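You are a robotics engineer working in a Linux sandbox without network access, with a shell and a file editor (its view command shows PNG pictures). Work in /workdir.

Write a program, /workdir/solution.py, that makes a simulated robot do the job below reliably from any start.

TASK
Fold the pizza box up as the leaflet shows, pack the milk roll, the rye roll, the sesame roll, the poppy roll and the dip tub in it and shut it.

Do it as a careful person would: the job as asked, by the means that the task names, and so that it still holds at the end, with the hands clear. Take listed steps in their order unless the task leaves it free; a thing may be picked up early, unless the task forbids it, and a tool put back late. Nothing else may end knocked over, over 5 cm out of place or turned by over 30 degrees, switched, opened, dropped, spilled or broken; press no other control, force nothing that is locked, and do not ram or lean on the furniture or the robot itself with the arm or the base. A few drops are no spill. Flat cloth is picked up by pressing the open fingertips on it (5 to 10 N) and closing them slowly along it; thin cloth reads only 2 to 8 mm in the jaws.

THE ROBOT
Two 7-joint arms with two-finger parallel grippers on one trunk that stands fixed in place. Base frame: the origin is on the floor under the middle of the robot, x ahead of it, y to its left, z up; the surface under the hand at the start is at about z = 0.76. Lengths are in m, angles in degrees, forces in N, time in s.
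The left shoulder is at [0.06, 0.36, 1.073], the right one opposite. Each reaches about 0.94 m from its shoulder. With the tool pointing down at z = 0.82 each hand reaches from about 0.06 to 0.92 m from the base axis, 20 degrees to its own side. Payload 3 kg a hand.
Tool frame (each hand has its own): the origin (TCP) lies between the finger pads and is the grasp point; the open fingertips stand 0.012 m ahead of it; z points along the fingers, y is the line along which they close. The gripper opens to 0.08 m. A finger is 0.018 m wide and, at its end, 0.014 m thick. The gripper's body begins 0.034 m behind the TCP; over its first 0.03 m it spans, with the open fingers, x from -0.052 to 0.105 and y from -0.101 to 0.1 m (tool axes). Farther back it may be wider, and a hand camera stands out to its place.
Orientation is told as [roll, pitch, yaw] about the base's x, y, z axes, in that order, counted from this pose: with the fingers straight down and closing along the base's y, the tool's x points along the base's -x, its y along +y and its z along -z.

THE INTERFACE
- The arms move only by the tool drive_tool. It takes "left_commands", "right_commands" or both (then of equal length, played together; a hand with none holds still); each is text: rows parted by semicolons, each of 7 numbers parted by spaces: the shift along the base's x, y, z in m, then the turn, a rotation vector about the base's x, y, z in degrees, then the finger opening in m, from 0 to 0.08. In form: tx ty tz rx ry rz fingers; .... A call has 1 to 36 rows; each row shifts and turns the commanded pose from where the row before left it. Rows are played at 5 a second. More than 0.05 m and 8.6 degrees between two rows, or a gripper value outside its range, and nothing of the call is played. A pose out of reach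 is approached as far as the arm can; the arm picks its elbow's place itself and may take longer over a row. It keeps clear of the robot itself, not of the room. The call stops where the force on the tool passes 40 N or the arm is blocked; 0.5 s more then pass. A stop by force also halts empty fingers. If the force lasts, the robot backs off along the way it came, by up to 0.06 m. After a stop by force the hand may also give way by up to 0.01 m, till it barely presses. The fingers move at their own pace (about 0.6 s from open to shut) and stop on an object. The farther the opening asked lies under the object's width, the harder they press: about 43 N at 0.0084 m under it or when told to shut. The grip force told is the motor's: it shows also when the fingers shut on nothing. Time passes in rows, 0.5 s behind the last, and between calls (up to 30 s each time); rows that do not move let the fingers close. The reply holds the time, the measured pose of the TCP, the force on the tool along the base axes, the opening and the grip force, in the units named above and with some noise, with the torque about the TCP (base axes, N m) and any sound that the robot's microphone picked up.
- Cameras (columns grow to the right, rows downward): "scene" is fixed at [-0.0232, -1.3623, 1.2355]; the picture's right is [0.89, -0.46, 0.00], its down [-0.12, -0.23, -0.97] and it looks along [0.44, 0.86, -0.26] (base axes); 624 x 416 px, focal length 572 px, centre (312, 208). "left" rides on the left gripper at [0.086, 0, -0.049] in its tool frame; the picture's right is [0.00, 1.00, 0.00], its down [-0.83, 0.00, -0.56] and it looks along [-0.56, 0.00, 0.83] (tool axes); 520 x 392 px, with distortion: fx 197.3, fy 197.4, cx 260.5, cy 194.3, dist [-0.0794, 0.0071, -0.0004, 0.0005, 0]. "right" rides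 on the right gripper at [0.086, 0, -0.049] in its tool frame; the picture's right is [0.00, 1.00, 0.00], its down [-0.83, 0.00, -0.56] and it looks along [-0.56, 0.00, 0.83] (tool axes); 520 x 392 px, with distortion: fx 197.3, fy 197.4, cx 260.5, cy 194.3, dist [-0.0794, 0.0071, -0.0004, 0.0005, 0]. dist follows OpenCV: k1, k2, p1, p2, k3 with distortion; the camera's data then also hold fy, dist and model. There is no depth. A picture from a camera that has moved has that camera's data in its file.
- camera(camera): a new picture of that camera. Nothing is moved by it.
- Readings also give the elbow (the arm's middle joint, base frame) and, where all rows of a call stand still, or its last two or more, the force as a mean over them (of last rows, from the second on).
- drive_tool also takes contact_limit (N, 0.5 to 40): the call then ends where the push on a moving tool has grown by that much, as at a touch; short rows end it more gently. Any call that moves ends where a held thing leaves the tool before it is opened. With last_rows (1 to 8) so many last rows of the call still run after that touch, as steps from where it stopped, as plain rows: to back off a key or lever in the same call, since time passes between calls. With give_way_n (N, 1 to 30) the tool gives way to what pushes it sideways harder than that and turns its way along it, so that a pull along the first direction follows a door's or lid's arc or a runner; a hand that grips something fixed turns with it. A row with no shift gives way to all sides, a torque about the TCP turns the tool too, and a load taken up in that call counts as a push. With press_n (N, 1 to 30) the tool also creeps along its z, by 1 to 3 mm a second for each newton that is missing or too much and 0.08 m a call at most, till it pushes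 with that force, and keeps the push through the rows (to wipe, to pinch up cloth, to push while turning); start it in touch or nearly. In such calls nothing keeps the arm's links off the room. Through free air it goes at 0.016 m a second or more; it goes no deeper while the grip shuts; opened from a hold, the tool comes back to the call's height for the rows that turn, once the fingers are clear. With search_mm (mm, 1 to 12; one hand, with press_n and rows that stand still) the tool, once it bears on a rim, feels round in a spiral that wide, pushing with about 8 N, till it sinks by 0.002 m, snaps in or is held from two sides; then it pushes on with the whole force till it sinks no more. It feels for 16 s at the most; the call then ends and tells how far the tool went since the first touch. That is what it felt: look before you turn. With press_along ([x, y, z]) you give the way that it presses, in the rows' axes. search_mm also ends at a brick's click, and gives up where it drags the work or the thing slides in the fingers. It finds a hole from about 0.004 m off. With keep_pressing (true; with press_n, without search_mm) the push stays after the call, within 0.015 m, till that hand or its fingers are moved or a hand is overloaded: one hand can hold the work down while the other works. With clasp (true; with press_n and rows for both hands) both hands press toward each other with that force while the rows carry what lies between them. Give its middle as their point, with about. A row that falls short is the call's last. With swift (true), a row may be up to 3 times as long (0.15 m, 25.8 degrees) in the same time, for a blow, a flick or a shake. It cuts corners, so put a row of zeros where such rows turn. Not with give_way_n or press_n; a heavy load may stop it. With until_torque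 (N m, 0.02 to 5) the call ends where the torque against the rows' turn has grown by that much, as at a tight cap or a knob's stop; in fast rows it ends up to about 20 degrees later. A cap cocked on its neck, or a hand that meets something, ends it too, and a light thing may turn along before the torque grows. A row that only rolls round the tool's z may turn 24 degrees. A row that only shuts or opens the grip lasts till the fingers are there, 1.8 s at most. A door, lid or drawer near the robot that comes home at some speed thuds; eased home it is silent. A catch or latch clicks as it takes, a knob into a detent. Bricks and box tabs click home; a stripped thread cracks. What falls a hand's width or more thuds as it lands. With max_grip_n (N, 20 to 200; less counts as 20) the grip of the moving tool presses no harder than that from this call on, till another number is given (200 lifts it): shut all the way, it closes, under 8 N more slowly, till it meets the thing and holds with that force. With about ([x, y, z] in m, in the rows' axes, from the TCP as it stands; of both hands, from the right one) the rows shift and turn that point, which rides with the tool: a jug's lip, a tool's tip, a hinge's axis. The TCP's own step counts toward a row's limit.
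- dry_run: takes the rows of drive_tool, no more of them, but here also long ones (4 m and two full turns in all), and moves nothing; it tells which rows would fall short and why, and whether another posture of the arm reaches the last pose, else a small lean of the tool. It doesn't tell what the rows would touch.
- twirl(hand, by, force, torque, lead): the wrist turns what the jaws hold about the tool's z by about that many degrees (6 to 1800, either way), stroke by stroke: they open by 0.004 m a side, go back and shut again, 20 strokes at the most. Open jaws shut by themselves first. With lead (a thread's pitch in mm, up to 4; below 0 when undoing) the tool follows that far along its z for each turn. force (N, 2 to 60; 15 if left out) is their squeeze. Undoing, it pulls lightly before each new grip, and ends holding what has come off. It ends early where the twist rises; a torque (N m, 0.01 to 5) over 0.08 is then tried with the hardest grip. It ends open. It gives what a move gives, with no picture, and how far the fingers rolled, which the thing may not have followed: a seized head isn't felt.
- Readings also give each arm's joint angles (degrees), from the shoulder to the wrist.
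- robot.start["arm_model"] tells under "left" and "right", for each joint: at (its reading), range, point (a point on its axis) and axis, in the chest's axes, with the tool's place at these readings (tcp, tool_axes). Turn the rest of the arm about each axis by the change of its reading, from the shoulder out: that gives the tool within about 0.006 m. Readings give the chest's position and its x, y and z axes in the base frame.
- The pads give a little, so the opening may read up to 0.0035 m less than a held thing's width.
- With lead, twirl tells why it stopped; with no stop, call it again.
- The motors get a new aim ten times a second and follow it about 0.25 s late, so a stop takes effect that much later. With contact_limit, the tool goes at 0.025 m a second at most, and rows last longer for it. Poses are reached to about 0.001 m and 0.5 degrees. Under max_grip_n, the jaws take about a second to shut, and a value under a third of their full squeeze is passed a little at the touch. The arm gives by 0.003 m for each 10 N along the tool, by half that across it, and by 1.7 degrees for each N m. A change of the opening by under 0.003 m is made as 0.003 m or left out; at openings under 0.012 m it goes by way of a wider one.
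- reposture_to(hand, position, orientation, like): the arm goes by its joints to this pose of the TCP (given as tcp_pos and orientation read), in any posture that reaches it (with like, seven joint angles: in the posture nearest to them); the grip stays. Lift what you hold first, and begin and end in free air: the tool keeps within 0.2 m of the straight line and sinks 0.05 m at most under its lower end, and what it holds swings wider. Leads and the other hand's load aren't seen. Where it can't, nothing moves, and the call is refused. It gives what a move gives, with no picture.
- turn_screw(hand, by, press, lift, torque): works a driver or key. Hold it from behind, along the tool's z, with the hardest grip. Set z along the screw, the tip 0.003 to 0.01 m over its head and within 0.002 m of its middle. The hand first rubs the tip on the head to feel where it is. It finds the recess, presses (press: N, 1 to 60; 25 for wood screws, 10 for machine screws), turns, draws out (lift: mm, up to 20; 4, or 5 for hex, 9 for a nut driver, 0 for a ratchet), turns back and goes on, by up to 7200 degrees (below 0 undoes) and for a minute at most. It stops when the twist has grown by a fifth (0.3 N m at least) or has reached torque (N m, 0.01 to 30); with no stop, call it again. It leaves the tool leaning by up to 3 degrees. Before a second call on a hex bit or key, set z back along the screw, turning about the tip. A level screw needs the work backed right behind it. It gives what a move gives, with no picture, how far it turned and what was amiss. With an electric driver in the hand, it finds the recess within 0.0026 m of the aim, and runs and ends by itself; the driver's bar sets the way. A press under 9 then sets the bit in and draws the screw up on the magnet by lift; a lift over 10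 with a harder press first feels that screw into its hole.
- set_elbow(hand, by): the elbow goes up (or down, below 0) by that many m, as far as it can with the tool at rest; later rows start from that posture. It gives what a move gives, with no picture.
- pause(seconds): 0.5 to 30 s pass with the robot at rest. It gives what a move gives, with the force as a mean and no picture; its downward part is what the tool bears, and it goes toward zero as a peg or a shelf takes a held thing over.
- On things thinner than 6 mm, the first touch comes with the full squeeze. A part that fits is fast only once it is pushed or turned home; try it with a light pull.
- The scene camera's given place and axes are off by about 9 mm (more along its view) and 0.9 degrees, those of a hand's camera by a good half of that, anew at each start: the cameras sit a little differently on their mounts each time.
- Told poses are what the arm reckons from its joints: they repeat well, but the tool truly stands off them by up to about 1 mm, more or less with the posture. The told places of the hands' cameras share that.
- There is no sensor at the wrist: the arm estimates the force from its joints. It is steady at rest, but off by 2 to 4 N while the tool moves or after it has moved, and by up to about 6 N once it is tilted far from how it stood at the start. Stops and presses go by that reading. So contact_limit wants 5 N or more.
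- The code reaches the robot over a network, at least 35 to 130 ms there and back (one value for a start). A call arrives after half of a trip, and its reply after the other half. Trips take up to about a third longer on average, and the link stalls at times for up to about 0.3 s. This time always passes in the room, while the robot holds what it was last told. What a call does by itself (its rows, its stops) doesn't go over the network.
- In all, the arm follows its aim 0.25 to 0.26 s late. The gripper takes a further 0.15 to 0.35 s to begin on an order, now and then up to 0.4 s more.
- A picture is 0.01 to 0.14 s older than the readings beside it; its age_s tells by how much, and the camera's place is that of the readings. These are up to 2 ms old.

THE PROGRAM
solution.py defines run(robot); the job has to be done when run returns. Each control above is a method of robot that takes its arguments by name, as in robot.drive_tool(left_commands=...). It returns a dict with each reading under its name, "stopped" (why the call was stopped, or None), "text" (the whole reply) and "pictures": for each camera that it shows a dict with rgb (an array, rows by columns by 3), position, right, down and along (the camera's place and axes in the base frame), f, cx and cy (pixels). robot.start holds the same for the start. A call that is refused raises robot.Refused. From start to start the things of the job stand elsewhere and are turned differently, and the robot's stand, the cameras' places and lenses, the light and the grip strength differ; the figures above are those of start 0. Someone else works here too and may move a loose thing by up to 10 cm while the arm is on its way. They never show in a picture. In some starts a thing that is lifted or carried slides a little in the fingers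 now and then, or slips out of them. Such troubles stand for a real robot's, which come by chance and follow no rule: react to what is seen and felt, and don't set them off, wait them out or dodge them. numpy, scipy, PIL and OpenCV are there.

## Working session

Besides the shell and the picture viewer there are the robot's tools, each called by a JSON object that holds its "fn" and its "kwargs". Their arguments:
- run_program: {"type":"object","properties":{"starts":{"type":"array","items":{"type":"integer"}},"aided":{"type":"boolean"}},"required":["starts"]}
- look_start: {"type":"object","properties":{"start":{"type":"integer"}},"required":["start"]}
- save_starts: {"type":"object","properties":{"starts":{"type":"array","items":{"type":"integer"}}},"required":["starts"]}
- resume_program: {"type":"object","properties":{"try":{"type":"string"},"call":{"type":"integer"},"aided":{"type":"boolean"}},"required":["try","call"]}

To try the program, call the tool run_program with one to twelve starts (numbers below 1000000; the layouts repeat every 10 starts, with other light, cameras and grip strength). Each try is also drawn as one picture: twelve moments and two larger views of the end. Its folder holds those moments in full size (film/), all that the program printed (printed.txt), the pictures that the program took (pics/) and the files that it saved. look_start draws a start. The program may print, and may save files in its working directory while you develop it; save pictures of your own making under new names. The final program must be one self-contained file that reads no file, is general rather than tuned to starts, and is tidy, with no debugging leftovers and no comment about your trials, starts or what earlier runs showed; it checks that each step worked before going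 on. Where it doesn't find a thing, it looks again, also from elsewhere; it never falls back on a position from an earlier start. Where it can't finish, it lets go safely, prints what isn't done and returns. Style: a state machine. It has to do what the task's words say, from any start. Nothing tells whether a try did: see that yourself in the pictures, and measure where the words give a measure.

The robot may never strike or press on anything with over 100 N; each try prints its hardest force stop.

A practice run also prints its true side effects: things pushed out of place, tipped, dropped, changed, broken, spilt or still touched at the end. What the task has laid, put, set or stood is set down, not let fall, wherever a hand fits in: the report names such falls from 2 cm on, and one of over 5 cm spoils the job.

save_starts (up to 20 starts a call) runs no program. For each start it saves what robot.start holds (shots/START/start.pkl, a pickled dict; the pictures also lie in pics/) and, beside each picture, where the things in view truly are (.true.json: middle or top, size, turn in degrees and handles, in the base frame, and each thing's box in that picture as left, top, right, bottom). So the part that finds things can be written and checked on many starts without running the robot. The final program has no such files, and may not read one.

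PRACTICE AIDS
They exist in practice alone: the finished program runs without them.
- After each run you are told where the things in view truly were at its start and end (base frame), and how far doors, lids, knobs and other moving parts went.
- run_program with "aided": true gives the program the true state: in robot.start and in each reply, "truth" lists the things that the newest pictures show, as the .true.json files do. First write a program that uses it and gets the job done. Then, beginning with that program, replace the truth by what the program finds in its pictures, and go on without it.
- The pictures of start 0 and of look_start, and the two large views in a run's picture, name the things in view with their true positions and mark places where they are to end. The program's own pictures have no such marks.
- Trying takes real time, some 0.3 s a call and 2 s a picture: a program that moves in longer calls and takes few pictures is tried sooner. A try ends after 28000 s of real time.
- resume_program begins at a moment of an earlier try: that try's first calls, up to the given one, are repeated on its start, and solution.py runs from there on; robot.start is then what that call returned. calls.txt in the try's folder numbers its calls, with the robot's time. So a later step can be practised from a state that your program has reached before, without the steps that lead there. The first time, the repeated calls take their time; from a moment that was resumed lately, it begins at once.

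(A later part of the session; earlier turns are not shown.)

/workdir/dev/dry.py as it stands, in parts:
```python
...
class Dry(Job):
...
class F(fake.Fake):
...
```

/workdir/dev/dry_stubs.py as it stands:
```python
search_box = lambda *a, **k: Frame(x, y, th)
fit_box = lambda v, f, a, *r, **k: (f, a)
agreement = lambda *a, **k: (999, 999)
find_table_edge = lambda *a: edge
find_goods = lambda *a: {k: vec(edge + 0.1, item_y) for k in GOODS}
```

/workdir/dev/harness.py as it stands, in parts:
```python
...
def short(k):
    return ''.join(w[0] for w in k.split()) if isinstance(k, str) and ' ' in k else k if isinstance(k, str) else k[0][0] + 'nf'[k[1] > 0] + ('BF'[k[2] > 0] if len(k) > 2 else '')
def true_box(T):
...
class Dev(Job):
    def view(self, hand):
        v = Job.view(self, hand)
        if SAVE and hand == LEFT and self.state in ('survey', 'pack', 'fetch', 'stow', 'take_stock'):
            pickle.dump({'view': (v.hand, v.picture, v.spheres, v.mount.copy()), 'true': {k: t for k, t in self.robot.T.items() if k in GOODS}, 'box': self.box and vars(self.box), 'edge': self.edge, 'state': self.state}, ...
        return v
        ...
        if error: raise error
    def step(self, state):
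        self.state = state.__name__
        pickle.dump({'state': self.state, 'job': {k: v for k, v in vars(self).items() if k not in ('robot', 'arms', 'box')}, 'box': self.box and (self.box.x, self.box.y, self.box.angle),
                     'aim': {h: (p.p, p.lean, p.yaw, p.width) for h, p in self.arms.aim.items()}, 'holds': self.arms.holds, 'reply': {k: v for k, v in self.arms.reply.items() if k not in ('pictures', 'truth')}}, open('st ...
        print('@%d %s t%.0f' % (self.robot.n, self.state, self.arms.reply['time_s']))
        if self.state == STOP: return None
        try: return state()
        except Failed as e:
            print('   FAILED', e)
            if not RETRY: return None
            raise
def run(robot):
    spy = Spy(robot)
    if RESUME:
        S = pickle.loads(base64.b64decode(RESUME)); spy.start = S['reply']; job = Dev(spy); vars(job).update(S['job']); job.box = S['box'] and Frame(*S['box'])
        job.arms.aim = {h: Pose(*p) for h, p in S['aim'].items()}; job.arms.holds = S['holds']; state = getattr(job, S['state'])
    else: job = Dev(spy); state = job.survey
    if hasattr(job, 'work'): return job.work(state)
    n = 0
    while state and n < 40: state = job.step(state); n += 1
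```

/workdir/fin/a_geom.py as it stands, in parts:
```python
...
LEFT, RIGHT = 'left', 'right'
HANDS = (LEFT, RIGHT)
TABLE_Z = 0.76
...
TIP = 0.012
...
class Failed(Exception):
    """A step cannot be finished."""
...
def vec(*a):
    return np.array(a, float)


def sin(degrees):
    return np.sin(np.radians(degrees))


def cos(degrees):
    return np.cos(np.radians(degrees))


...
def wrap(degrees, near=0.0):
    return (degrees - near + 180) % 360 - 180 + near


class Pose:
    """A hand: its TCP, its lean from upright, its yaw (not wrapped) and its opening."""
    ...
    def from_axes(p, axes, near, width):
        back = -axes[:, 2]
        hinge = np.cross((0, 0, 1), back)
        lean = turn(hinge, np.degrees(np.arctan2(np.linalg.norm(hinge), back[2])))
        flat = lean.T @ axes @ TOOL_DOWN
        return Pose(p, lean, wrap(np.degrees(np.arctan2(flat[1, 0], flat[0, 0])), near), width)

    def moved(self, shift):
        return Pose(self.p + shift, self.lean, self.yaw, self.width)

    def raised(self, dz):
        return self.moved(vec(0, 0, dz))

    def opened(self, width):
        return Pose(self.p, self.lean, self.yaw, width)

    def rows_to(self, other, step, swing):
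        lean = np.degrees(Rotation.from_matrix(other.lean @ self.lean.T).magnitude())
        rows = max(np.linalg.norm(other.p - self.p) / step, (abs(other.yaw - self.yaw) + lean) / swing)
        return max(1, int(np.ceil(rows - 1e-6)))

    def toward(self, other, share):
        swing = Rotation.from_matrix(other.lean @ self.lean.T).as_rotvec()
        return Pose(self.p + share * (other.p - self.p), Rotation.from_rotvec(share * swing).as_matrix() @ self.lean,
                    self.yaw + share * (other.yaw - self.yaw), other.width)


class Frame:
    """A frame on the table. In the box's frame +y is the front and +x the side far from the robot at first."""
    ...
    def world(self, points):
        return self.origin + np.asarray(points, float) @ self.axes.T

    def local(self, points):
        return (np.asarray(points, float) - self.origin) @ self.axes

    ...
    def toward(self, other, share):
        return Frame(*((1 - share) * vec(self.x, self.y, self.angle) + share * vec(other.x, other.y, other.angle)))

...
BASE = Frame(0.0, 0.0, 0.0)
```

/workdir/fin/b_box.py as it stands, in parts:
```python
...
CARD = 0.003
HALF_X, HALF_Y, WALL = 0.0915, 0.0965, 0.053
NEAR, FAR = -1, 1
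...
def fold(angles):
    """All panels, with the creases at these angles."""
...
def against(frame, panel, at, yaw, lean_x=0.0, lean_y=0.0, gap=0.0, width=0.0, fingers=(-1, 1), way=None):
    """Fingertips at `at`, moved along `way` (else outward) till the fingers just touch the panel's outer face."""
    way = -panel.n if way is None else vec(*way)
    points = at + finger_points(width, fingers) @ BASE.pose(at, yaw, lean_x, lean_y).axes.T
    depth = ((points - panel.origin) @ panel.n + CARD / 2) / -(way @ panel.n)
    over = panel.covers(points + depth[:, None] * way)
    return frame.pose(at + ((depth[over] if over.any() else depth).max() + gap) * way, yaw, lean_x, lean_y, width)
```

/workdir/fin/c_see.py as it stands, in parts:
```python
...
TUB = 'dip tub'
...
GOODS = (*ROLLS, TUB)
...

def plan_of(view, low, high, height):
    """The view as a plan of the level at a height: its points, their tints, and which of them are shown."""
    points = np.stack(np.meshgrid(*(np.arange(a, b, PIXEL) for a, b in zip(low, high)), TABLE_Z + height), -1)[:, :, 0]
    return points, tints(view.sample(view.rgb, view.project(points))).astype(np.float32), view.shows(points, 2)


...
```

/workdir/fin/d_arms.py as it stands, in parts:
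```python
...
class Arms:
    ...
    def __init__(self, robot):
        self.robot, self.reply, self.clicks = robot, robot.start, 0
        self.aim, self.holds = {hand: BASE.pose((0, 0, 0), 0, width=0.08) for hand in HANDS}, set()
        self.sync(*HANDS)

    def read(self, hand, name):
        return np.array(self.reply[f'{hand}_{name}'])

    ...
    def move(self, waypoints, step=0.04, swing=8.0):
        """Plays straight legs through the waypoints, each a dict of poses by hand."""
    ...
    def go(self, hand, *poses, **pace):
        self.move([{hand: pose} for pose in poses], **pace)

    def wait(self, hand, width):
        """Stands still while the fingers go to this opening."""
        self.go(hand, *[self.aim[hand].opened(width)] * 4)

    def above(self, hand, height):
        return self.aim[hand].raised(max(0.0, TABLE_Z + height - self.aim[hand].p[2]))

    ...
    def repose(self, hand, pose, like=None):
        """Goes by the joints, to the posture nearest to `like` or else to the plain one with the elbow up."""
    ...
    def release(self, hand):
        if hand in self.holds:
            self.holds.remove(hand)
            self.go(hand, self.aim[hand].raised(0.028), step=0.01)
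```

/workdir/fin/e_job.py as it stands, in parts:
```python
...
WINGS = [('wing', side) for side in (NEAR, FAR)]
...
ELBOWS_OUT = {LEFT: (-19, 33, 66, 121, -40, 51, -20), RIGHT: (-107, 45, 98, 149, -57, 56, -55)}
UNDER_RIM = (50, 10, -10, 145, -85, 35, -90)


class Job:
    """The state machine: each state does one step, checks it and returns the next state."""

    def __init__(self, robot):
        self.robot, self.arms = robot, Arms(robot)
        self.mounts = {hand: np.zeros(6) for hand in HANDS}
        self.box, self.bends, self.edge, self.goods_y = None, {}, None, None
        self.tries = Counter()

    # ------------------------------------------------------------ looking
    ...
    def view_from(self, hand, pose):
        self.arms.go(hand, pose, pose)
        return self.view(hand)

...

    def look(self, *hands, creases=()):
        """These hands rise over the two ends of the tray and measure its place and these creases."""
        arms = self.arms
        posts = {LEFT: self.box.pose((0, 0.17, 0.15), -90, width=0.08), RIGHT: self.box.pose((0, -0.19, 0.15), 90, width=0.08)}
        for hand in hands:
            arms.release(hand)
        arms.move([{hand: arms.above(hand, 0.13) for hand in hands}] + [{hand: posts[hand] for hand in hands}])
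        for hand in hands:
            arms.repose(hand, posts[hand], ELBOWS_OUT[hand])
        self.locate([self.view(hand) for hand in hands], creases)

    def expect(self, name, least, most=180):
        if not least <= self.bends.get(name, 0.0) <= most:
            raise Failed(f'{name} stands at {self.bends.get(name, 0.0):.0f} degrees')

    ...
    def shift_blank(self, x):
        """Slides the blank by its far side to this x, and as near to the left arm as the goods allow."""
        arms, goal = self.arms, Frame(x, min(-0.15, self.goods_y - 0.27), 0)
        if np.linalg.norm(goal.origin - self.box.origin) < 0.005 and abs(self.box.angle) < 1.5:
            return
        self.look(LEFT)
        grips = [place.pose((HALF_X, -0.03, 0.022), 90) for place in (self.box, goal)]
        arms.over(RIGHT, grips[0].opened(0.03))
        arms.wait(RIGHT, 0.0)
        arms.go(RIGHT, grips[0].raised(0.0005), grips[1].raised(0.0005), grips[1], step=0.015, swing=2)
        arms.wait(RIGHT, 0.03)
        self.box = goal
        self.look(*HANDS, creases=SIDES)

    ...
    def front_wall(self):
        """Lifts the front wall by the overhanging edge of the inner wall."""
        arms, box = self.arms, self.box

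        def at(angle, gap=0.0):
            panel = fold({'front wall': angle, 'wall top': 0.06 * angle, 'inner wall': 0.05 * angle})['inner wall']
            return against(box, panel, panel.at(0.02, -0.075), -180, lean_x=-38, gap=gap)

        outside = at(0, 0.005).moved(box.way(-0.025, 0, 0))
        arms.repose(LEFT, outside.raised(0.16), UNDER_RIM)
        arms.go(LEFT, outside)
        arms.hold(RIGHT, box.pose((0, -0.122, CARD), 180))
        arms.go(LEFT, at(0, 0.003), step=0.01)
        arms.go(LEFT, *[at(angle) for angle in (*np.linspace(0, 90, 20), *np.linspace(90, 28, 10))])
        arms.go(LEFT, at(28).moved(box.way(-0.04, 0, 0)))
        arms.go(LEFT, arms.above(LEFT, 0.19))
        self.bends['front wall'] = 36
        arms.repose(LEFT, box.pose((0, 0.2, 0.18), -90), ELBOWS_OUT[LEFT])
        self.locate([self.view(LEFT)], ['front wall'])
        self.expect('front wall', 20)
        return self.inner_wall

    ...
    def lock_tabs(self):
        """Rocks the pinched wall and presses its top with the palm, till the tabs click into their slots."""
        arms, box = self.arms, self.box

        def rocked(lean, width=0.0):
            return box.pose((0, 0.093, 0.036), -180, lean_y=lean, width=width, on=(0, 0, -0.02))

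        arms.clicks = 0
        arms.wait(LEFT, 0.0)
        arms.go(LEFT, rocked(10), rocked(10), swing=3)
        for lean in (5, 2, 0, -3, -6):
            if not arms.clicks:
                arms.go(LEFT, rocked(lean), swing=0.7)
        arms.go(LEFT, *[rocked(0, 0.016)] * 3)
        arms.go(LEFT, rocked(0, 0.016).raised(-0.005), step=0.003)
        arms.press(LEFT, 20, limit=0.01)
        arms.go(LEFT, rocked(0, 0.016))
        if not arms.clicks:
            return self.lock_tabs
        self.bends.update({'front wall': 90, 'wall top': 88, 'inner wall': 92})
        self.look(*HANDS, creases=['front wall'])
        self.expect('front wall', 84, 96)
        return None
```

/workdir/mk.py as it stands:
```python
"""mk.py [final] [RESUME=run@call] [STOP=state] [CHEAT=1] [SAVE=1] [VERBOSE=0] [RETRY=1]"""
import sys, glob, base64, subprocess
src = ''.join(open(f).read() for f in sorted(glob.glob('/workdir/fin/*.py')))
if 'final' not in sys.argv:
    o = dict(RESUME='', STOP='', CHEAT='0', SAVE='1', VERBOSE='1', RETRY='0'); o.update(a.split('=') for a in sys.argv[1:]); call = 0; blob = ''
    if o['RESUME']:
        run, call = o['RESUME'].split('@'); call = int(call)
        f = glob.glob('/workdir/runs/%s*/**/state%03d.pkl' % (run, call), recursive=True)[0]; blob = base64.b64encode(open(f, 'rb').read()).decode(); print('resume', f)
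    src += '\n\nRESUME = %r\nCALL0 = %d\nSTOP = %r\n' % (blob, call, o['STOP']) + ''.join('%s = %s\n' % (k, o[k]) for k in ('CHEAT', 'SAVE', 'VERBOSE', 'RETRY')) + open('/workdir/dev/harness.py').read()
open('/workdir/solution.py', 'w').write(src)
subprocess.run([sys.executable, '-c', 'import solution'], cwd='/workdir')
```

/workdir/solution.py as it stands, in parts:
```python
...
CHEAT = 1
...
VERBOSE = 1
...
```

View /workdir/tmp/v.png

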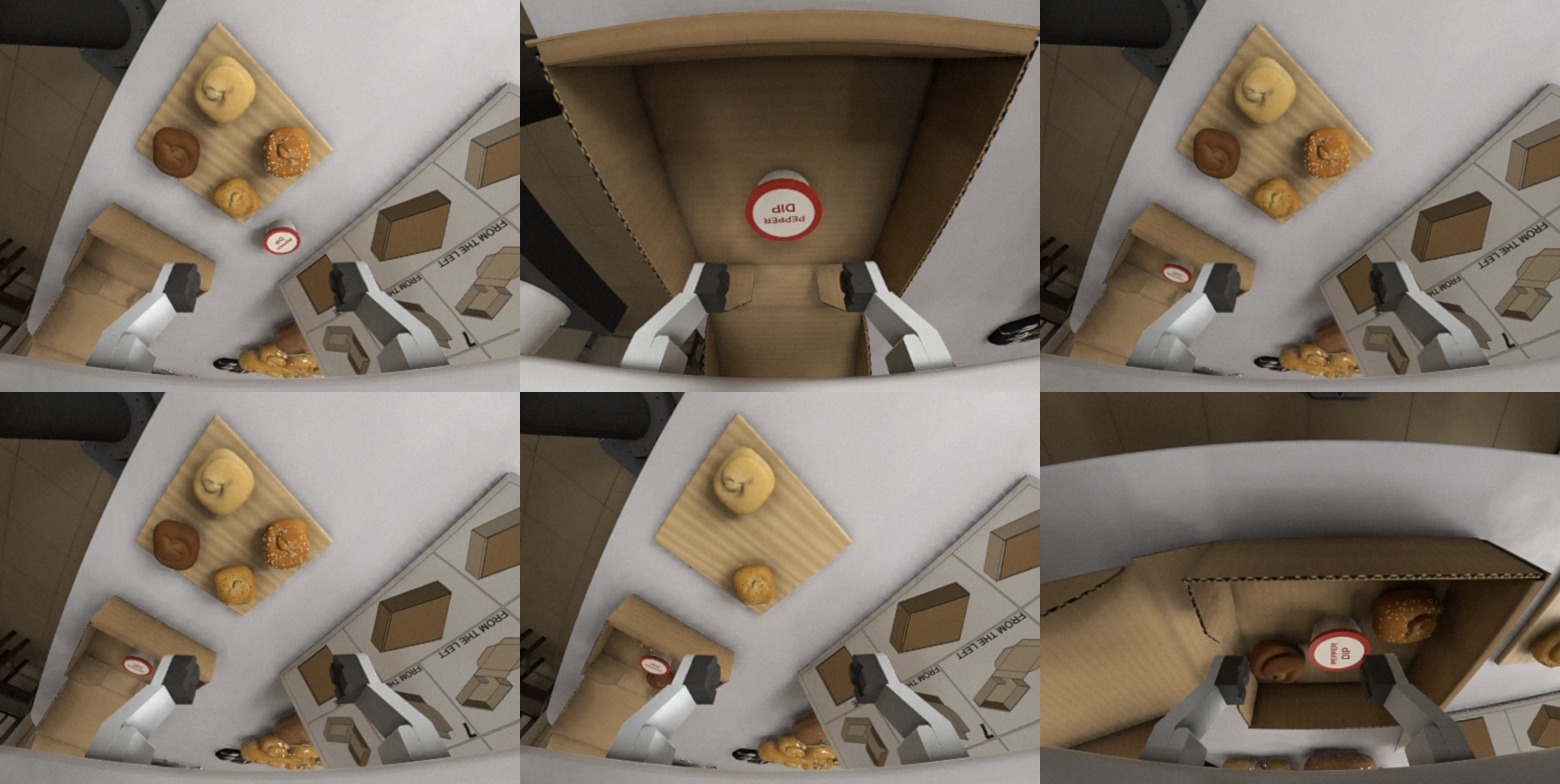

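```bash
cd /workdir; cat >> fin/b_box.py <<'E'


def pinch(frame, at, back, camera, width=0.0, out=0.0):
    """The TCP lies at `at`, or `out` from there; the wrist and the camera lie in these two directions."""
    axes = frame.axes @ np.column_stack([camera, np.cross(camera, back), -back])
    return Pose.from_axes(frame.world(at + out * back), axes, 0, width)
E
cat > fin/f_lid.py <<'E'

    # ------------------------------------------------------------ the lid's creases

    def grip_side(self, hand):
        """Pinches a side: the left hand the near one, the right hand the far one, leaning clear of the lid."""
        arms = self.arms
        if hand in arms.grips:
            return
        if hand == RIGHT:
            grip = self.box.pose((HALF_X, 0.045, 0.031), 90, lean_y=25, width=0.03)
        else:
            grip = self.box.pose((-HALF_X, 0.045, 0.022), -90, width=0.03)
        arms.repose(hand, grip.raised(0.13), LEANING_OUT if hand == RIGHT else None)
        arms.go(hand, grip)
        arms.pinch(hand)

    def carry(self, hand, goal):
        """Slides the box by the pinched side. It turns while it is farthest from the robot."""
        arms, box, grip = self.arms, self.box, self.arms.aim[hand]

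        def at(share):
            way = box.toward(goal, min(1, 1.5 * share) if goal.x > box.x else max(0, 1.5 * share - 0.5))
            return grip.carried(box, Frame(way.x, way.y, box.toward(goal, share).angle))

        rows = 3 + int(max(abs(goal.angle - box.angle) / 4, np.linalg.norm(goal.origin - box.origin) / 0.012))
        arms.go(hand, *[at(share).raised(0.0005) for share in np.linspace(0, 1, rows)], at(1))
        self.box = goal

    def lid_place(self, x, angle=-90):
        return Frame(x, min(-0.15, self.goods_y - 0.19), angle)

    def look_at_lid(self, *hands, creases=()):
        self.look(*hands, creases=creases, focus=-0.1, height=0.2)

    def wing_grip(self, side, back, angle, width=0.0, out=0.0):
        panels = fold({'back wall': back, ('wing', side): angle})
        wing = panels['wing', side]
        return pinch(self.box, wing.at(0.033, side * WING_AT), wing.u, panels['lid'].u, width, out)

    def back_wall(self):
        """Turns the lid toward the robot, out over the table's edge, and lifts it by a wing till the back wall stands."""
        arms = self.arms
        self.grip_side(RIGHT)
        self.carry(RIGHT, self.lid_place(min(self.edge + 0.24, 0.65)))
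        self.look_at_lid(LEFT)
        start = self.bends.get('back wall', 0.0)

        def at(back, *grip):
            return self.wing_grip(NEAR, back, *grip)

        arms.repose(LEFT, at(start, 25, 0.045, 0.04).raised(0.17), AT_FLAT_WING)
        arms.go(LEFT, at(start, 25, 0.045, 0.04).raised(-0.008))
        arms.go(LEFT, at(start, 25, 0.045).raised(-0.008), step=0.01)
        arms.pinch(LEFT, at(start, 25))
        arms.go(LEFT, *[at(back, 18) for back in np.linspace(start, 92, 20)])
        arms.check_grip(LEFT)
        arms.go(LEFT, *[at(back, 8) for back in np.linspace(92, LID_REST, 10)])
        arms.let_go(LEFT, 0.04, 0.07)
        self.bends['back wall'] = LID_REST
        return self.flap

    def flap(self):
        """Creases the lid's flap, but only so far that its spring will hold the lid shut."""
        arms, back, start = self.arms, self.bends['back wall'], self.bends.get('flap', 0.0)
        self.grip_side(RIGHT)
        self.carry(RIGHT, self.lid_place(0.67, -105))

        def at(angle, width=0.0, out=0.0):
            flap = fold({'back wall': back, 'flap': angle})['flap']
            return pinch(self.box, flap.at(0.036, 0.064), cos(65) * flap.u + sin(65) * flap.v,
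                         sin(65) * flap.u - cos(65) * flap.v, width, out)

        arms.go(LEFT, at(start, 0.07, 0.11), at(start, 0.07), step=0.02)
        arms.pinch(LEFT)
        arms.go(LEFT, *[at(angle) for angle in np.linspace(start, 100, 15)])
        arms.check_grip(LEFT)
        arms.go(LEFT, *[at(angle) for angle in np.linspace(100, 50, 8)])
        arms.let_go(LEFT, 0.03, 0.11)
        self.bends['flap'] = 50
        return self.wings

    def wings(self):
        """Pinches both wings and turns them up."""
        arms, back = self.arms, self.bends['back wall']
        self.grip_side(RIGHT)
        arms.go(LEFT, self.wing_grip(NEAR, back, 0, 0.07, 0.11))
        self.carry(RIGHT, self.lid_place(max(0.6, self.edge + 0.115)))
        arms.let_go(RIGHT, 0.03, 0.1)

        def both(angle, *grip):
            return {hand: self.wing_grip(side, back, angle, *grip) for hand, side in SIDE_OF.items()}

        arms.go(RIGHT, arms.aim[RIGHT].moved(vec(0, -0.15, 0.08)))
        arms.repose(RIGHT, both(0, 0.07, 0.07)[RIGHT].raised(0.03), AT_WING[RIGHT])
        arms.move([both(0, 0.07, 0.05)])
        arms.move([both(0, 0.07)], step=0.02)
        for hand in HANDS:
            arms.pinch(hand)
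        arms.move([both(angle) for angle in np.linspace(0, 110, 17)])
        for hand in HANDS:
            arms.check_grip(hand)
        arms.move([both(angle) for angle in np.linspace(110, 58, 9)] + [both(58, 0.03)] * 3 + [both(58, 0.03, 0.05)])
        arms.grips.clear()
        self.bends.update(dict.fromkeys(WINGS, 56))
        return self.square_wings

    def square_wings(self):
        """Squeezes both wings flat onto the lid like pliers, so that they spring back to square."""
        arms, panels, wide = self.arms, fold({'back wall': self.bends['back wall']}), 0.036
        start = min(self.bends[name] for name in WINGS)

        def both(slope, out, up, width=wide, on=0.014):
            """The point `on` behind the upper fingertip lies `out` from and `up` over each wing's hinge."""
            poses = {}
            for hand, side in SIDE_OF.items():
                wing = panels['wing', side]
                back, across = cos(slope) * wing.u + sin(slope) * wing.n, cos(slope) * wing.n - sin(slope) * wing.u
                tips = wing.at(out, side * WING_AT, up) - across * (width / 2 + on)
                poses[hand] = pinch(self.box, tips, back, panels['lid'].u, width, TIP)
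            return poses

        def edge(angle, gap=0.0):
            return both(70, 0.045 * cos(angle) + CARD / 2 + gap, 0.045 * sin(angle) - 0.011)

        def face(angle, slope):
            return both(slope, 0.034 * cos(angle) + CARD / 2, 0.034 * sin(angle))

        def jaws(out, width, low=0.002):
            return both(0, out, width - low, width, 0.0)

        clear = both(70, 0.08, 0.12, on=0.0)
        arms.move([clear])
        for hand in HANDS:
            arms.repose(hand, clear[hand], AT_WING[hand])
        arms.move([both(70, 0.06, 0.06), edge(start, 0.012)] + [edge(angle) for angle in np.linspace(start, 90, 7)]
                  + [face(96, 70)] + [face(102, slope) for slope in np.linspace(70, 0, 11)])
        arms.move([jaws(-0.011, wide, 0.012), jaws(-0.016, wide, 0.008), jaws(-0.018, 0.03, 0.005), jaws(-0.021, 0.024),
                   jaws(-0.023, 0.02), jaws(-0.026, 0.016), jaws(-0.028, 0.016)] + [jaws(-0.028, 0.0)] * 4)
        squeezed = [arms.read(hand, 'gripper_width') for hand in HANDS]
        arms.move([jaws(-0.028, 0.016)] * 2 + [jaws(-0.024, 0.024), jaws(-0.018, 0.03), jaws(-0.01, wide, 0.004),
                  jaws(0.0, wide, 0.006), jaws(0.02, wide, 0.006), both(30, 0.06, 0.06, on=0.0), clear])
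        print('squeezed', squeezed)
        self.bends.update(dict.fromkeys(WINGS, 93))
        return self.turn_back

    def turn_back(self):
        """Turns the box's front to the goods, with the lid over the table again, and checks the lid's creases."""
        arms = self.arms
        self.look_at_lid(*HANDS)
        arms.over(RIGHT, BASE.pose((0.5, self.box.y - 0.4, 0.28), 90, width=0.08), 0.28)
        self.grip_side(LEFT)
        self.carry(LEFT, Frame(max(self.edge + 0.115, 0.5), min(-0.12, self.goods_y - 0.19), 0))
        arms.let_go(LEFT, 0.03, 0.08)
        self.look_at_lid(*HANDS, creases=['back wall', 'flap'] + WINGS)
        return self.find_good
E
cat > fin/g_pack.py <<'E'

    # ------------------------------------------------------------ packing

    def spot(self, name):
        x, y, yaw = SPOTS[name]
        return Frame(*self.box.world((x, y, 0))[:2], self.box.angle + yaw)

    def sight(self, pose, reach):
        """Looks from a pose for the next good, within a reach of where it was last seen."""
        view = self.view_from(LEFT, pose)
        found = self.detect(view, reach)
        if found is None:
            return False
        self.goods[self.good] = found
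        return True

    def find_good(self):
        """Chooses the next good and finds it: on the table, or in the box if it has slipped."""
        left = [name for name in GOODS if name not in self.packed]
        if not left:
            return self.raise_lid
        self.good = left[0]
        self.arms.go(LEFT, self.arms.above(LEFT, 0.12))
        for x, y in ((self.edge + 0.2, self.goods_y + 0.05), (self.box.x + 0.05, self.box.y),
                     (self.edge + 0.2, self.goods_y + 0.2), (self.edge + 0.12, self.goods_y - 0.05)):
            if self.sight(BASE.pose((x, y, 0.2), 0, width=JAWS), 0.3):
                return self.grasp
        raise Failed(f'the {self.good} is not seen')

    def grasp_yaw(self):
        """The yaw that meets two flat sides of the good and leaves the hand most room."""
        good = self.goods[self.good]
        others = [other.origin for name, other in self.goods.items() if name != self.good]
        yaws = np.arange(-180, 46, 15) if self.good == TUB else good.angle % 90 + np.arange(-270, 1, 90)

        def merit(yaw):
            hand = Frame(good.x, good.y, yaw)
            fingers = hand.world([(x, y, 0) for x in (-0.009, 0.009) for y in (-0.052, -0.034, 0.034, 0.052)])
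            body = hand.world([(0.055, 0, 0), (-0.11, 0, 0)] + [(x, y, 0) for x in (-0.025, 0.025) for y in (-0.1, 0.1)])
            room = [0.012, self.edge + 0.335 - body[:, 0].max()]
            room += [np.linalg.norm(fingers - other, axis=1).min() - 0.029 for other in others]
            walls = np.abs(np.abs(self.box.local(fingers)[:, :2] / (HALF_X, HALF_Y)).max(1) - 1) * HALF_X
            return min(*room, walls.min() - 0.008) - 2e-5 * abs(yaw + 45)

        return max((yaw for yaw in yaws if -200 < yaw < 70), key=merit)

    def grasp(self):
        """Comes down over the good in stages, looking again at each, and shuts the fingers till they feel it."""
        arms, yaw = self.arms, 0.0

        def over(height, width=JAWS):
            good = self.goods[self.good]
            return BASE.pose((good.x, good.y, height), yaw, width=width)

        if not self.sight(over(0.12), 0.12):
            return self.find_good
        yaw = self.grasp_yaw()
        for _ in range(3):
            before = self.goods[self.good]
            arms.go(LEFT, over(0.075))
            if not self.sight(over(0.05), 0.12):
                return self.find_good
            now = self.goods[self.good]
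            if np.linalg.norm(now.origin - before.origin) < 0.006:
                break
            arms.go(LEFT, arms.above(LEFT, 0.075))
            return self.grasp
        height = now.floor + 0.011
        arms.go(LEFT, over(0.05), over(height), step=0.012)
        for width in np.arange(0.0585, 0.038, -0.0031):
            arms.go(LEFT, *[over(height, width)] * 2)
            if arms.read(LEFT, 'finger_force') > 1.2:
                break
        print('   grip', self.good, round(width, 4), arms.read(LEFT, 'gripper_width'), arms.read(LEFT, 'finger_force'), round(yaw))
        return self.stow

    def stow(self):
        """Carries the good just over the wall, sets it down at its spot and looks whether it lies there."""
        arms, spot, width = self.arms, self.spot(self.good), self.arms.aim[LEFT].width
        yaw = min((spot.angle + k for k in (-180, 0)), key=lambda angle: abs(angle + 60))

        def at(height, opening):
            return BASE.pose((spot.x, spot.y, height), yaw, width=opening)

        arms.go(LEFT, arms.above(LEFT, 0.05), step=0.015)
        arms.go(LEFT, arms.above(LEFT, 0.08), at(0.08, width), step=0.025)
        print('   carried', arms.read(LEFT, 'gripper_width'), arms.read(LEFT, 'finger_force'))
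        arms.go(LEFT, at(0.0145, width), step=0.012)
        opening = max(0.058, width + 0.008)
        arms.go(LEFT, *[at(0.0145, opening)] * 3, at(0.05, opening), step=0.015)
        self.goods[self.good] = Good(spot.x, spot.y, yaw, CARD)
        if self.sight(at(0.12, 0.08), 0.04) and np.linalg.norm(self.goods[self.good].origin - spot.origin) < 0.008:
            self.packed.append(self.good)
        return self.find_good
E
cat > fin/h_shut.py <<'E'

    # ------------------------------------------------------------ shutting

    def at_front(self, y, z, width=0.0):
        """The left fingers, slanting down onto a point before the box."""
        return self.box.pose((0, y, z), -90, lean_y=35, width=width, on=(-0.009, 0, 0))

    def astride(self, angle):
        """The right hand with one finger on the lid and the other behind the back wall."""
        y = -0.0985 + ASTRIDE * cos(40)
        z = WALL + CARD / 2 + (CARD / 2 + (y + HALF_Y) * cos(angle)) / sin(angle)
        return self.box.pose((0, y, z), 0, lean_y=-40, width=ASTRIDE, on=(0, ASTRIDE / 2, 0))

    def raise_lid(self):
        """The right hand pushes the back wall upright and the lid over, while the left one keeps the box from sliding."""
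        arms = self.arms
        self.look_at_lid(*HANDS, creases=['back wall', 'flap'] + WINGS)
        box, start = self.box, self.bends['back wall']

        def push(back, angle, u, lean=45, yaw=90, gap=0.0):
            lid = fold({'back wall': back, 'lid': angle})['lid']
            tips = lid.at(u) - BASE.pose(lid.origin, yaw, lean_y=-lean).axes[:, 1] * (ASTRIDE / 2 + 0.007)
            return against(box, lid, tips, yaw, lean_y=-lean, gap=gap, width=ASTRIDE)

        under = push(start, 0, 0.172)
        arms.repose(RIGHT, box.pose((0.03, -0.4, 0.22), 90))
        arms.move([{LEFT: self.at_front(0.13, 0.14, 0.07), RIGHT: under.moved(box.way(0, -0.07, 0.05))},
                   {LEFT: self.at_front(0.11, 0.048, 0.07), RIGHT: under.moved(box.way(0, -0.06, -0.01))}])
        arms.move([{LEFT: self.at_front(0.098, 0.048, 0.07), RIGHT: push(start, 0, 0.172, gap=0.008)}], step=0.01)
        arms.go(RIGHT, *[push(back, 0, 0.172) for back in np.linspace(start, 88, 14)])
        arms.go(RIGHT, push(88, 0, 0.06), step=0.015)
        arms.go(RIGHT, *[push(90.5, angle, 0.058, lean) for angle, lean in np.linspace((0, 45), (46, 40), 12)],
                *[push(90.5, 46, 0.058, 40, yaw) for yaw in np.linspace(90, 0, 13)])
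        self.bends.update({'back wall': 90, 'lid': 46})
        return self.tuck_flap

    def tuck_flap(self):
        """Lowers the lid with its wings inside the sides, pushes the flap in behind the front wall and presses the lid down."""
        arms, box, start = self.arms, self.box, self.bends['flap']

        def on_flap(lid, angle, gap=0.0):
            flap = fold({'back wall': 90, 'lid': lid, 'flap': angle})['flap']
            return self.at_front(*flap.at(0.034, 0, -CARD / 2 - gap)[1:])

        def on_top(height):
            return box.pose((0, 0.06, height), -90, lean_y=10)

        arms.go(RIGHT, self.astride(50), self.astride(53))
        arms.go(LEFT, self.at_front(0.15, 0.06, 0.07), self.at_front(0.16, 0.13))
        arms.go(RIGHT, *[self.astride(angle) for angle in np.linspace(53, 65, 5)])
        self.peek('65')
        arms.go(LEFT, on_flap(65, start, 0.015), *[on_flap(65, angle) for angle in np.linspace(start, 112, 13)])
        self.peek('flap in')
        arms.move([{LEFT: on_flap(angle, 112), RIGHT: self.astride(angle)} for angle in np.linspace(65, 72, 4)])
        self.peek('72')
        arms.move([{LEFT: self.at_front(y, 0.075), RIGHT: self.astride(angle)} for y, angle in np.linspace((0.078, 72), (0.0835, 80), 5)])
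        self.peek('80')
        arms.go(LEFT, self.at_front(0.1, 0.08), self.at_front(0.11, 0.12), on_top(0.115))
        arms.go(LEFT, on_top(0.056), on_top(0.056), step=0.005)
        self.peek('pressed')
        arms.go(LEFT, on_top(0.1), step=0.01)
        arms.go(RIGHT, arms.aim[RIGHT].moved(box.way(0, -0.03, 0.04)))
        self.bends.update({'lid': 90, 'flap': 88})
        self.look(*HANDS, creases=['lid'])
        self.expect('lid', 86, 95)
        return None

    def peek(self, tag):
        pass
E
python - <<'E'
import re
def sub(f, a, b, n=1):
    s=open(f).read(); assert s.count(a)>=1, (f,a); open(f,'w').write(s.replace(a,b) if n==0 else s.replace(a,b,n))
sub('/workdir/fin/a_geom.py', '''    def rows_to(self, other, step, swing):''', '''    def carried(self, start, goal):
        """This pose, if it rides along with a frame from `start` to `goal`."""
        swing = goal.axes @ start.axes.T
        return Pose(goal.world(start.local(self.p)), swing @ self.lean @ swing.T, self.yaw + goal.angle - start.angle, self.width)

    def rows_to(self, other, step, swing):''')
sub('/workdir/fin/d_arms.py', '''        self.aim, self.holds = {hand: BASE.pose((0, 0, 0), 0, width=0.08) for hand in HANDS}, set()
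''', '''        self.aim = {hand: BASE.pose((0, 0, 0), 0, width=0.08) for hand in HANDS}
        self.holds, self.grips = set(), set()
''')
open('/workdir/fin/d_arms.py','a').write('''
    def pinch(self, hand, pose=None):
        """Shuts the fingers on card, here or on the way to a pose."""
        self.go(hand, *[(pose or self.aim[hand]).opened(0.0)] * 4)
        self.grips.add(hand)
        self.check_grip(hand)

    def check_grip(self, hand):
        if not 0.0015 < self.read(hand, 'gripper_width') < 0.008:
            raise Failed(f'the {hand} hand does not hold the card')

    def let_go(self, hand, width, back):
        """Opens the fingers and draws them back along themselves."""
        self.grips.discard(hand)
        pose = self.aim[hand].opened(width)
        self.go(hand, pose, pose, pose, pose.moved(-back * pose.axes[:, 2]))
''')
sub('/workdir/fin/e_job.py', '''UNDER_RIM = (50, 10, -10, 145, -85, 35, -90)
''', '''UNDER_RIM = (50, 10, -10, 145, -85, 35, -90)
LEANING_OUT = (-35, 55, 45, 95, -45, 85, 35)
AT_FLAT_WING = (22, 5, 20, 145, 120, 47, -65)
AT_WING = {LEFT: (20, -10, 20, 145, 60, 47, -40), RIGHT: (-20, 15, -20, 148, 60, 98, -32)}
SIDE_OF = {LEFT: NEAR, RIGHT: FAR}
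WING_AT, LID_REST, ASTRIDE, JAWS = 0.14, 26, 0.05, 0.068
SPOTS = dict(zip(GOODS, ((-0.054, -0.034, 0), (0.03, -0.06, 90), (0.054, 0.026, 0), (-0.03, 0.05, 90), (0, -0.004, -20))))
''')
sub('/workdir/fin/e_job.py', '''        self.tries = Counter()
''', '''        self.goods, self.good, self.packed = {}, None, []
        self.tries = Counter()
''')
sub('/workdir/fin/e_job.py', '''    def look(self, *hands, creases=()):
        """These hands rise over the two ends of the tray and measure its place and these creases."""
        arms = self.arms
        posts = {LEFT: self.box.pose((0, 0.17, 0.15), -90, width=0.08), RIGHT: self.box.pose((0, -0.19, 0.15), 90, width=0.08)}
        for hand in hands:
            arms.release(hand)
        arms.move([{hand: arms.above(hand, 0.13) for hand in hands}] + [{hand: posts[hand] for hand in hands}])
''', '''    def look(self, *hands, creases=(), focus=-0.01, height=0.15):
        """These hands rise on both sides of a point on the box's middle line and measure its place and these creases."""
        arms, (x, y, _) = self.arms, self.box.world((0, focus, 0))
        posts = {hand: BASE.pose((x, y - 0.15 * side, height), 90 * side, width=0.08) for hand, side in SIDE_OF.items()}
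        for hand in hands:
            arms.release(hand)
        arms.move([{hand: arms.above(hand, height - 0.02) for hand in hands}] + [{hand: posts[hand] for hand in hands}])
''')
sub('/workdir/fin/e_job.py', '''        self.expect('front wall', 84, 96)
        return None''', '''        self.expect('front wall', 84, 96)
        return self.back_wall''')
sub('/workdir/fin/e_job.py', "arms.repose(LEFT, box.pose((0, 0.2, 0.18), -90), ELBOWS_OUT[LEFT])", "arms.repose(LEFT, box.pose((0, 0.2, 0.18), -90), ELBOWS_OUT[LEFT])\n        arms.wait(LEFT, 0.08)")
sub('/workdir/fin/c_see.py', '''def plan_of(view''', '''class Good(Frame):
    """Where a roll or the tub lies, and the height of what it lies on."""

    def __init__(self, x, y, angle, floor):
        super().__init__(x, y, angle)
        self.floor = floor


def plan_of(view''')
E
cat >> dev/dry_stubs.py <<'E'
def _detect(self, view, reach):
    if self.good not in self.goods:
        k = GOODS.index(self.good); self.goods[self.good] = Good(edge + (0.07, 0.09, 0.17, 0.18, 0.27)[k], item_y + (0.085, 0, 0.1, 0.02, 0)[k], (13, 38, 63, 88, 0)[k], 0.008 * (k < 4))
    return self.goods[self.good]
Dry.detect = _detect
_reply = F.reply
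def _reply2(s, text=''):
    r = _reply(s, text); r['left_finger_force'] = 3; return r
F.reply = _reply2
E
python dev/dry.py 7 v 2>&1 | cut -c1-260
```

```text
== layout 7
survey       L [11, -22, 10, 136, 4, 67, 18] R [-50, 54, 86, 122, -59, 69, -115] |
place_blank  L [11, -22, 10, 136, 4, 67, 18] R [-57, 54, 83, 115, -59, 70, -130] |
place_blank  L [11, -22, 10, 136, 4, 67, 18] R [-78, 45, 97, 140, -54, 61, -125] |
place_blank  L [11, -22, 10, 136, 4, 67, 18] R [-78, 45, 97, 140, -54, 61, -125] |
start_far_side L [-23, 31, 68, 124, -39, 50, -21] R [-97, 41, 99, 150, -54, 54, -45] |
near_side    L [-23, 31, 68, 124, -39, 50, -21] R [-97, 41, 99, 150, -54, 54, -45] |
far_side     L [11, 43, 32, 117, -43, 32, 74] R [-97, 41, 99, 150, -54, 54, -45] |
back_ears    L [9, 48, 32, 107, -41, 37, 67] R [-82, 40, 88, 138, -52, 54, -47] |
front_ears   L [-25, 29, 70, 128, -38, 48, -20] R [-64, 42, 55, 147, -81, 34, -27] |
square_sides L [-25, 29, 70, 128, -38, 48, -20] R [-100, 42, 102, 153, -55, 53, -44] |
front_wall   L [-48, 22, 87, 135, -31, 48, -29] R [-68, 58, 64, 145, -90, 50, -111] |
inner_wall   L [-11, 57, 59, 117, -67, 51, -92] R [-68, 58, 64, 145, -90, 50, -111] | gap=-3(hand/hand inner_wall+26)
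lock_tabs    L [-25, 29, 70, 128, -38, 48, -20] R [-100, 42, 102, 153, -55, 53, -44] | gap=7(hand/hand look+6<lock_tabs+20)
back_wall    L [7, 22, 14, 149, 104, 75, -56] R [-25, 67, 52, 76, -41, 85, 30] | gap=-58(hand/link7 grip_side+10<back_wall+3)
flap         L [2, -3, 16, 153, 86, 65, 17] R [-28, 66, 52, 78, -37, 81, 41] | ml=7(j4 flap+11)
wings        L [15, 7, 27, 140, 58, 45, 3] R [1, -9, -2, 156, 35, 64, -19] | gap=-94(link7/link7 wings+17) tablel=12(hand wings+4)
squeezed [array(0.0027), array(0.0027)]
square_wings L [3, 0, 31, 138, 37, 59, 15] R [-2, -12, -4, 149, 18, 72, -11] |
turn_back    L [-11, 37, 64, 106, -38, 62, -23] R [-99, 43, 101, 140, -50, 62, -55] |
find_good    L [-33, 17, 54, 120, -18, 51, 31] R [-99, 43, 101, 140, -50, 62, -55] |
   grip milk roll 0.0585 0.0585 3 -77
grasp        L [-31, 26, 42, 145, -48, 23, -23] R [-99, 43, 101, 140, -50, 62, -55] |
   carried 0.0585 3
stow         L [20, 36, 37, 103, -27, 50, 69] R [-99, 43, 101, 140, -50, 62, -55] |
find_good    L [-19, 13, 39, 121, -11, 50, 26] R [-99, 43, 101, 140, -50, 62, -55] |
   grip rye roll 0.0585 0.0585 3 -52
grasp        L [-11, 28, 34, 136, -38, 25, 4] R [-99, 43, 101, 140, -50, 62, -55] |
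   carried 0.0585 3
stow         L [17, 52, 43, 80, -38, 62, -23] R [-99, 43, 101, 140, -50, 62, -55] |
find_good    L [-18, 13, 37, 121, -10, 50, 26] R [-99, 43, 101, 140, -50, 62, -55] |
   grip sesame roll 0.0585 0.0585 3 -27
grasp        L [-17, 30, 28, 129, -31, 27, 9] R [-99, 43, 101, 140, -50, 62, -55] |
   carried 0.0585 3
stow         L [16, 39, 30, 95, -24, 52, 55] R [-99, 43, 101, 140, -50, 62, -55] |
find_good    L [-14, 12, 33, 121, -9, 49, 25] R [-99, 43, 101, 140, -50, 62, -55] |
   grip poppy roll 0.0585 0.0585 3 -2
grasp        L [-3, 33, 24, 123, -27, 29, 38] R [-99, 43, 101, 140, -50, 62, -55] |
   carried 0.0585 3
stow         L [-1, 34, 49, 114, -34, 48, -22] R [-99, 43, 101, 140, -50, 62, -55] |
find_good    L [-19, 13, 38, 121, -11, 50, 26] R [-99, 43, 101, 140, -50, 62, -55] |
   grip dip tub 0.0585 0.0585 3 -15
grasp        L [-6, 47, 29, 101, -33, 41, 25] R [-99, 43, 101, 140, -50, 62, -55] |
   carried 0.0585 3
stow         L [14, 39, 38, 99, -29, 52, 44] R [-99, 43, 101, 140, -50, 62, -55] |
find_good    L [14, 39, 38, 99, -29, 52, 44] R [-99, 43, 101, 140, -50, 62, -55] |
raise_lid    L [-26, 55, 53, 127, -46, 9, -36] R [-14, 17, 25, 139, 64, 37, -47] |
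tuck_flap    L [-25, 33, 65, 121, -40, 52, -27] R [-81, 39, 90, 140, -52, 53, -44] |
```

```bash
cd /workdir; cat > tmp/ed.py <<'E'
def sub(f, a, b, n=1):
    f='/workdir/'+f; s=open(f).read(); assert s.count(a)>=1, (f,a); open(f,'w').write(s.replace(a,b) if n==0 else s.replace(a,b,n))
def cut(f, start, end, new):
    f='/workdir/'+f; s=open(f).read(); i=s.index(start); k=s.index(end,i+1) if end else len(s); open(f,'w').write(s[:i]+new+s[k:])
E
python - <<'E'
exec(open('/workdir/tmp/ed.py').read())
f='fin/f_lid.py'
sub(f,'''        arms.repose(hand, grip.raised(0.13), LEANING_OUT''','''        self.stand_aside(LEFT if hand == RIGHT else RIGHT)
        arms.repose(hand, grip.raised(0.13), LEANING_OUT''')
sub(f,'''    def grip_side(self, hand):''','''    def stand_aside(self, hand):
        side = SIDE_OF[hand]
        self.arms.over(hand, BASE.pose((0.5, self.box.y - 0.38 * side, 0.26), 90 * side, width=0.08), 0.2)

    def grip_side(self, hand):''')
sub(f,'''        arms.over(RIGHT, BASE.pose((0.5, self.box.y - 0.4, 0.28), 90, width=0.08), 0.28)
''','')
sub(f,'''        arms = self.arms
        self.look_at_lid(*HANDS)
        self.grip_side(LEFT)''','''        arms = self.arms
        self.look_at_lid(*HANDS)
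        self.grip_side(LEFT)''')
sub(f,'''        self.grip_side(RIGHT)
        self.carry(RIGHT, self.lid_place(0.67, -105))

        def at(angle, width=0.0, out=0.0):
            flap = fold({'back wall': back, 'flap': angle})['flap']
            return pinch(self.box, flap''','''        box = self.lid_place(0.67, -105)

        def at(angle, width=0.0, out=0.0):
            flap = fold({'back wall': back, 'flap': angle})['flap']
            return pinch(box, flap''')
sub(f,'''        arms.go(LEFT, at(start, 0.07, 0.11), at(start, 0.07), step=0.02)
''','''        self.grip_side(RIGHT)
        arms.go(LEFT, at(start, 0.07, 0.11))
        self.carry(RIGHT, box)
        arms.go(LEFT, at(start, 0.07), step=0.02)
''')
cut(f,'    def wings(self):','    def square_wings','''    def wings(self):
        """Pinches both wings and turns them up, one after the other."""
        arms, back = self.arms, self.bends['back wall']
        self.grip_side(RIGHT)
        self.carry(RIGHT, self.lid_place(max(0.6, self.edge + 0.115)))
        arms.let_go(RIGHT, 0.03, 0.1)

        def at(hand, angle, *grip):
            return self.wing_grip(SIDE_OF[hand], back, angle, *grip)

        def both(angle, *grip):
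            return {hand: at(hand, angle, *grip) for hand in HANDS}

        arms.go(RIGHT, arms.aim[RIGHT].moved(vec(0, -0.15, 0.08)))
        arms.repose(RIGHT, at(RIGHT, 0, 0.07, 0.07).raised(0.03), AT_WING[RIGHT])
        arms.move([both(0, 0.07, 0.06)])
        arms.move([both(0, 0.07)], step=0.02)
        for hand in HANDS:
            arms.pinch(hand)
        for hand in HANDS:
            arms.go(hand, *[at(hand, angle) for angle in np.linspace(0, 110, 17)])
            arms.check_grip(hand)
            arms.go(hand, *[at(hand, angle) for angle in np.linspace(110, 54, 9)])
        arms.move([both(54, 0.03)] * 3 + [both(54, 0.03, 0.05)])
        arms.grips.clear()
        self.bends.update(dict.fromkeys(WINGS, 56))
        return self.square_wings

''')
E
python dev/dry.py 0123456789 2>&1 | grep -v "grip \|carried\|squeezed\|^inner_wall\|^lock_tabs" | cut -c1-260
```

```text
== layout 0
flap         | ml=8(j4 flap+11)
wings        | gap=16(hand/hand wings+20)
== layout 1
flap         | ml=7(j4 flap+11)
wings        | gap=16(hand/hand wings+22)
== layout 2
near_side    | tplatel=19(box fold_side+15<near_side+2)
flap         | ml=7(j4 flap+11)
wings        | gap=16(hand/hand wings+22)
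== layout 3
back_ears    | gap=13(link7/wrist look+6<shift_blank+12)
flap         | ml=7(j4 flap+11)
wings        | gap=16(hand/hand wings+22)
== layout 4
start_far_side | gap=6(link7/shoulder start_far_side+21)
near_side    | gap=17(link7/shoulder near_side+3)
wings        | gap=16(hand/hand wings+20)
== layout 5
start_far_side | gap=20(hand/fore2 start_far_side+21)
back_ears    | gap=7(box/wrist shift_blank+9<back_ears+1)
flap         | ml=7(j4 flap+11)
wings        | gap=16(hand/hand wings+22)
== layout 6
near_side    | tplatel=19(box fold_side+15<near_side+2)
flap         | ml=7(j4 flap+11)
wings        | gap=16(hand/hand wings+22)
== layout 7
flap         | ml=7(j4 flap+11)
wings        | gap=16(hand/hand wings+22)
== layout 8
flap         | ml=7(j4 flap+11)
wings        | gap=16(hand/hand wings+22)
== layout 9
flap         | ml=7(j4 flap+11)
wings        | gap=16(hand/hand wings+22)
```

```bash
cd /workdir; python - <<'E'
exec(open('/workdir/tmp/ed.py').read())
sub('fin/e_job.py','''        self.look(LEFT)
        grips =''','''        self.stand_aside(LEFT)
        grips =''')
h='dev/harness.py'
sub(h,"('survey', 'pack', 'fetch', 'stow', 'take_stock')","('survey', 'find_good', 'grasp', 'stow')")
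sub(h,"'edge': self.edge, 'state': self.state}, open('goods","'edge': self.edge, 'state': self.state, 'good': self.good, 'packed': list(self.packed)}, open('goods")
sub(h,'''    def step(self, state):''','''    def detect(self, view, reach):
        t = self.robot.T.get(self.good); true = t and Good(*t['centre'][:2], t['yaw'], round(t['foot_top_z'][0] - TABLE_Z, 4))
        if true and self.state == 'stow': print('   lies', self.good, np.round((self.box.local(true.origin)[:2] - SPOTS[self.good][:2]) * 1000), 'floor', true.floor, 'tilt', t['tilt'], 'yaw', round(wrap(4 * (true.angle - self.box.angle)) / 4))
        if true and self.good in self.goods and self.state == 'grasp' and np.linalg.norm(true.origin - self.goods[self.good].origin) > 0.008: print('   moved', self.good, np.round((true.origin - self.goods[self.good].origin)[:2] * 1000), true.floor, 'hand z', round(self.arms.aim[LEFT].p[2] - 0.772, 3))
        if CHEAT: return true
        found = Job.detect(self, view, reach)
        if true and (not found or np.linalg.norm(found.origin - true.origin) > 0.004 or VERBOSE): print('   see', self.good, found and (np.round((found.origin - true.origin)[:2] * 1000), round(wrap(4 * (found.angle - true.angle)) / 4), found.floor, true.floor))
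        return found
    def peek(self, tag):
        if not VERBOSE: return
        for c in ('scene', LEFT): self.robot.camera(camera=c)
        F, b = true_box(self.robot.T); print('   peek', self.robot.n, tag, F and np.round(self.box.local(F.origin)[:2] * 1000), F and round(F.angle - self.box.angle, 1), ' '.join('%s %.0f' % (short(k), b[k]) for k in ['back wall', 'lid', 'flap'] + WINGS if k in b), np.round(self.arms.read(LEFT, 'contact_force')), np.round(self.arms.read(RIGHT, 'contact_force')))
    def step(self, state):''')
sub(h,"if k not in ('robot', 'arms', 'box')}","if k not in ('robot', 'arms', 'box', 'goods')}, 'goods': {k: (g.x, g.y, g.angle, g.floor) for k, g in self.goods.items()}, 'grips': self.arms.grips")
sub(h,"job.arms.holds = S['holds'];","job.arms.holds = S['holds']; job.arms.grips = S.get('grips', set()); job.goods = {k: Good(*g) for k, g in S.get('goods', {}).items()};")
sub(h,"n < 40","n < 70")
E
python mk.py CHEAT=1
```

```text
(no output)
```

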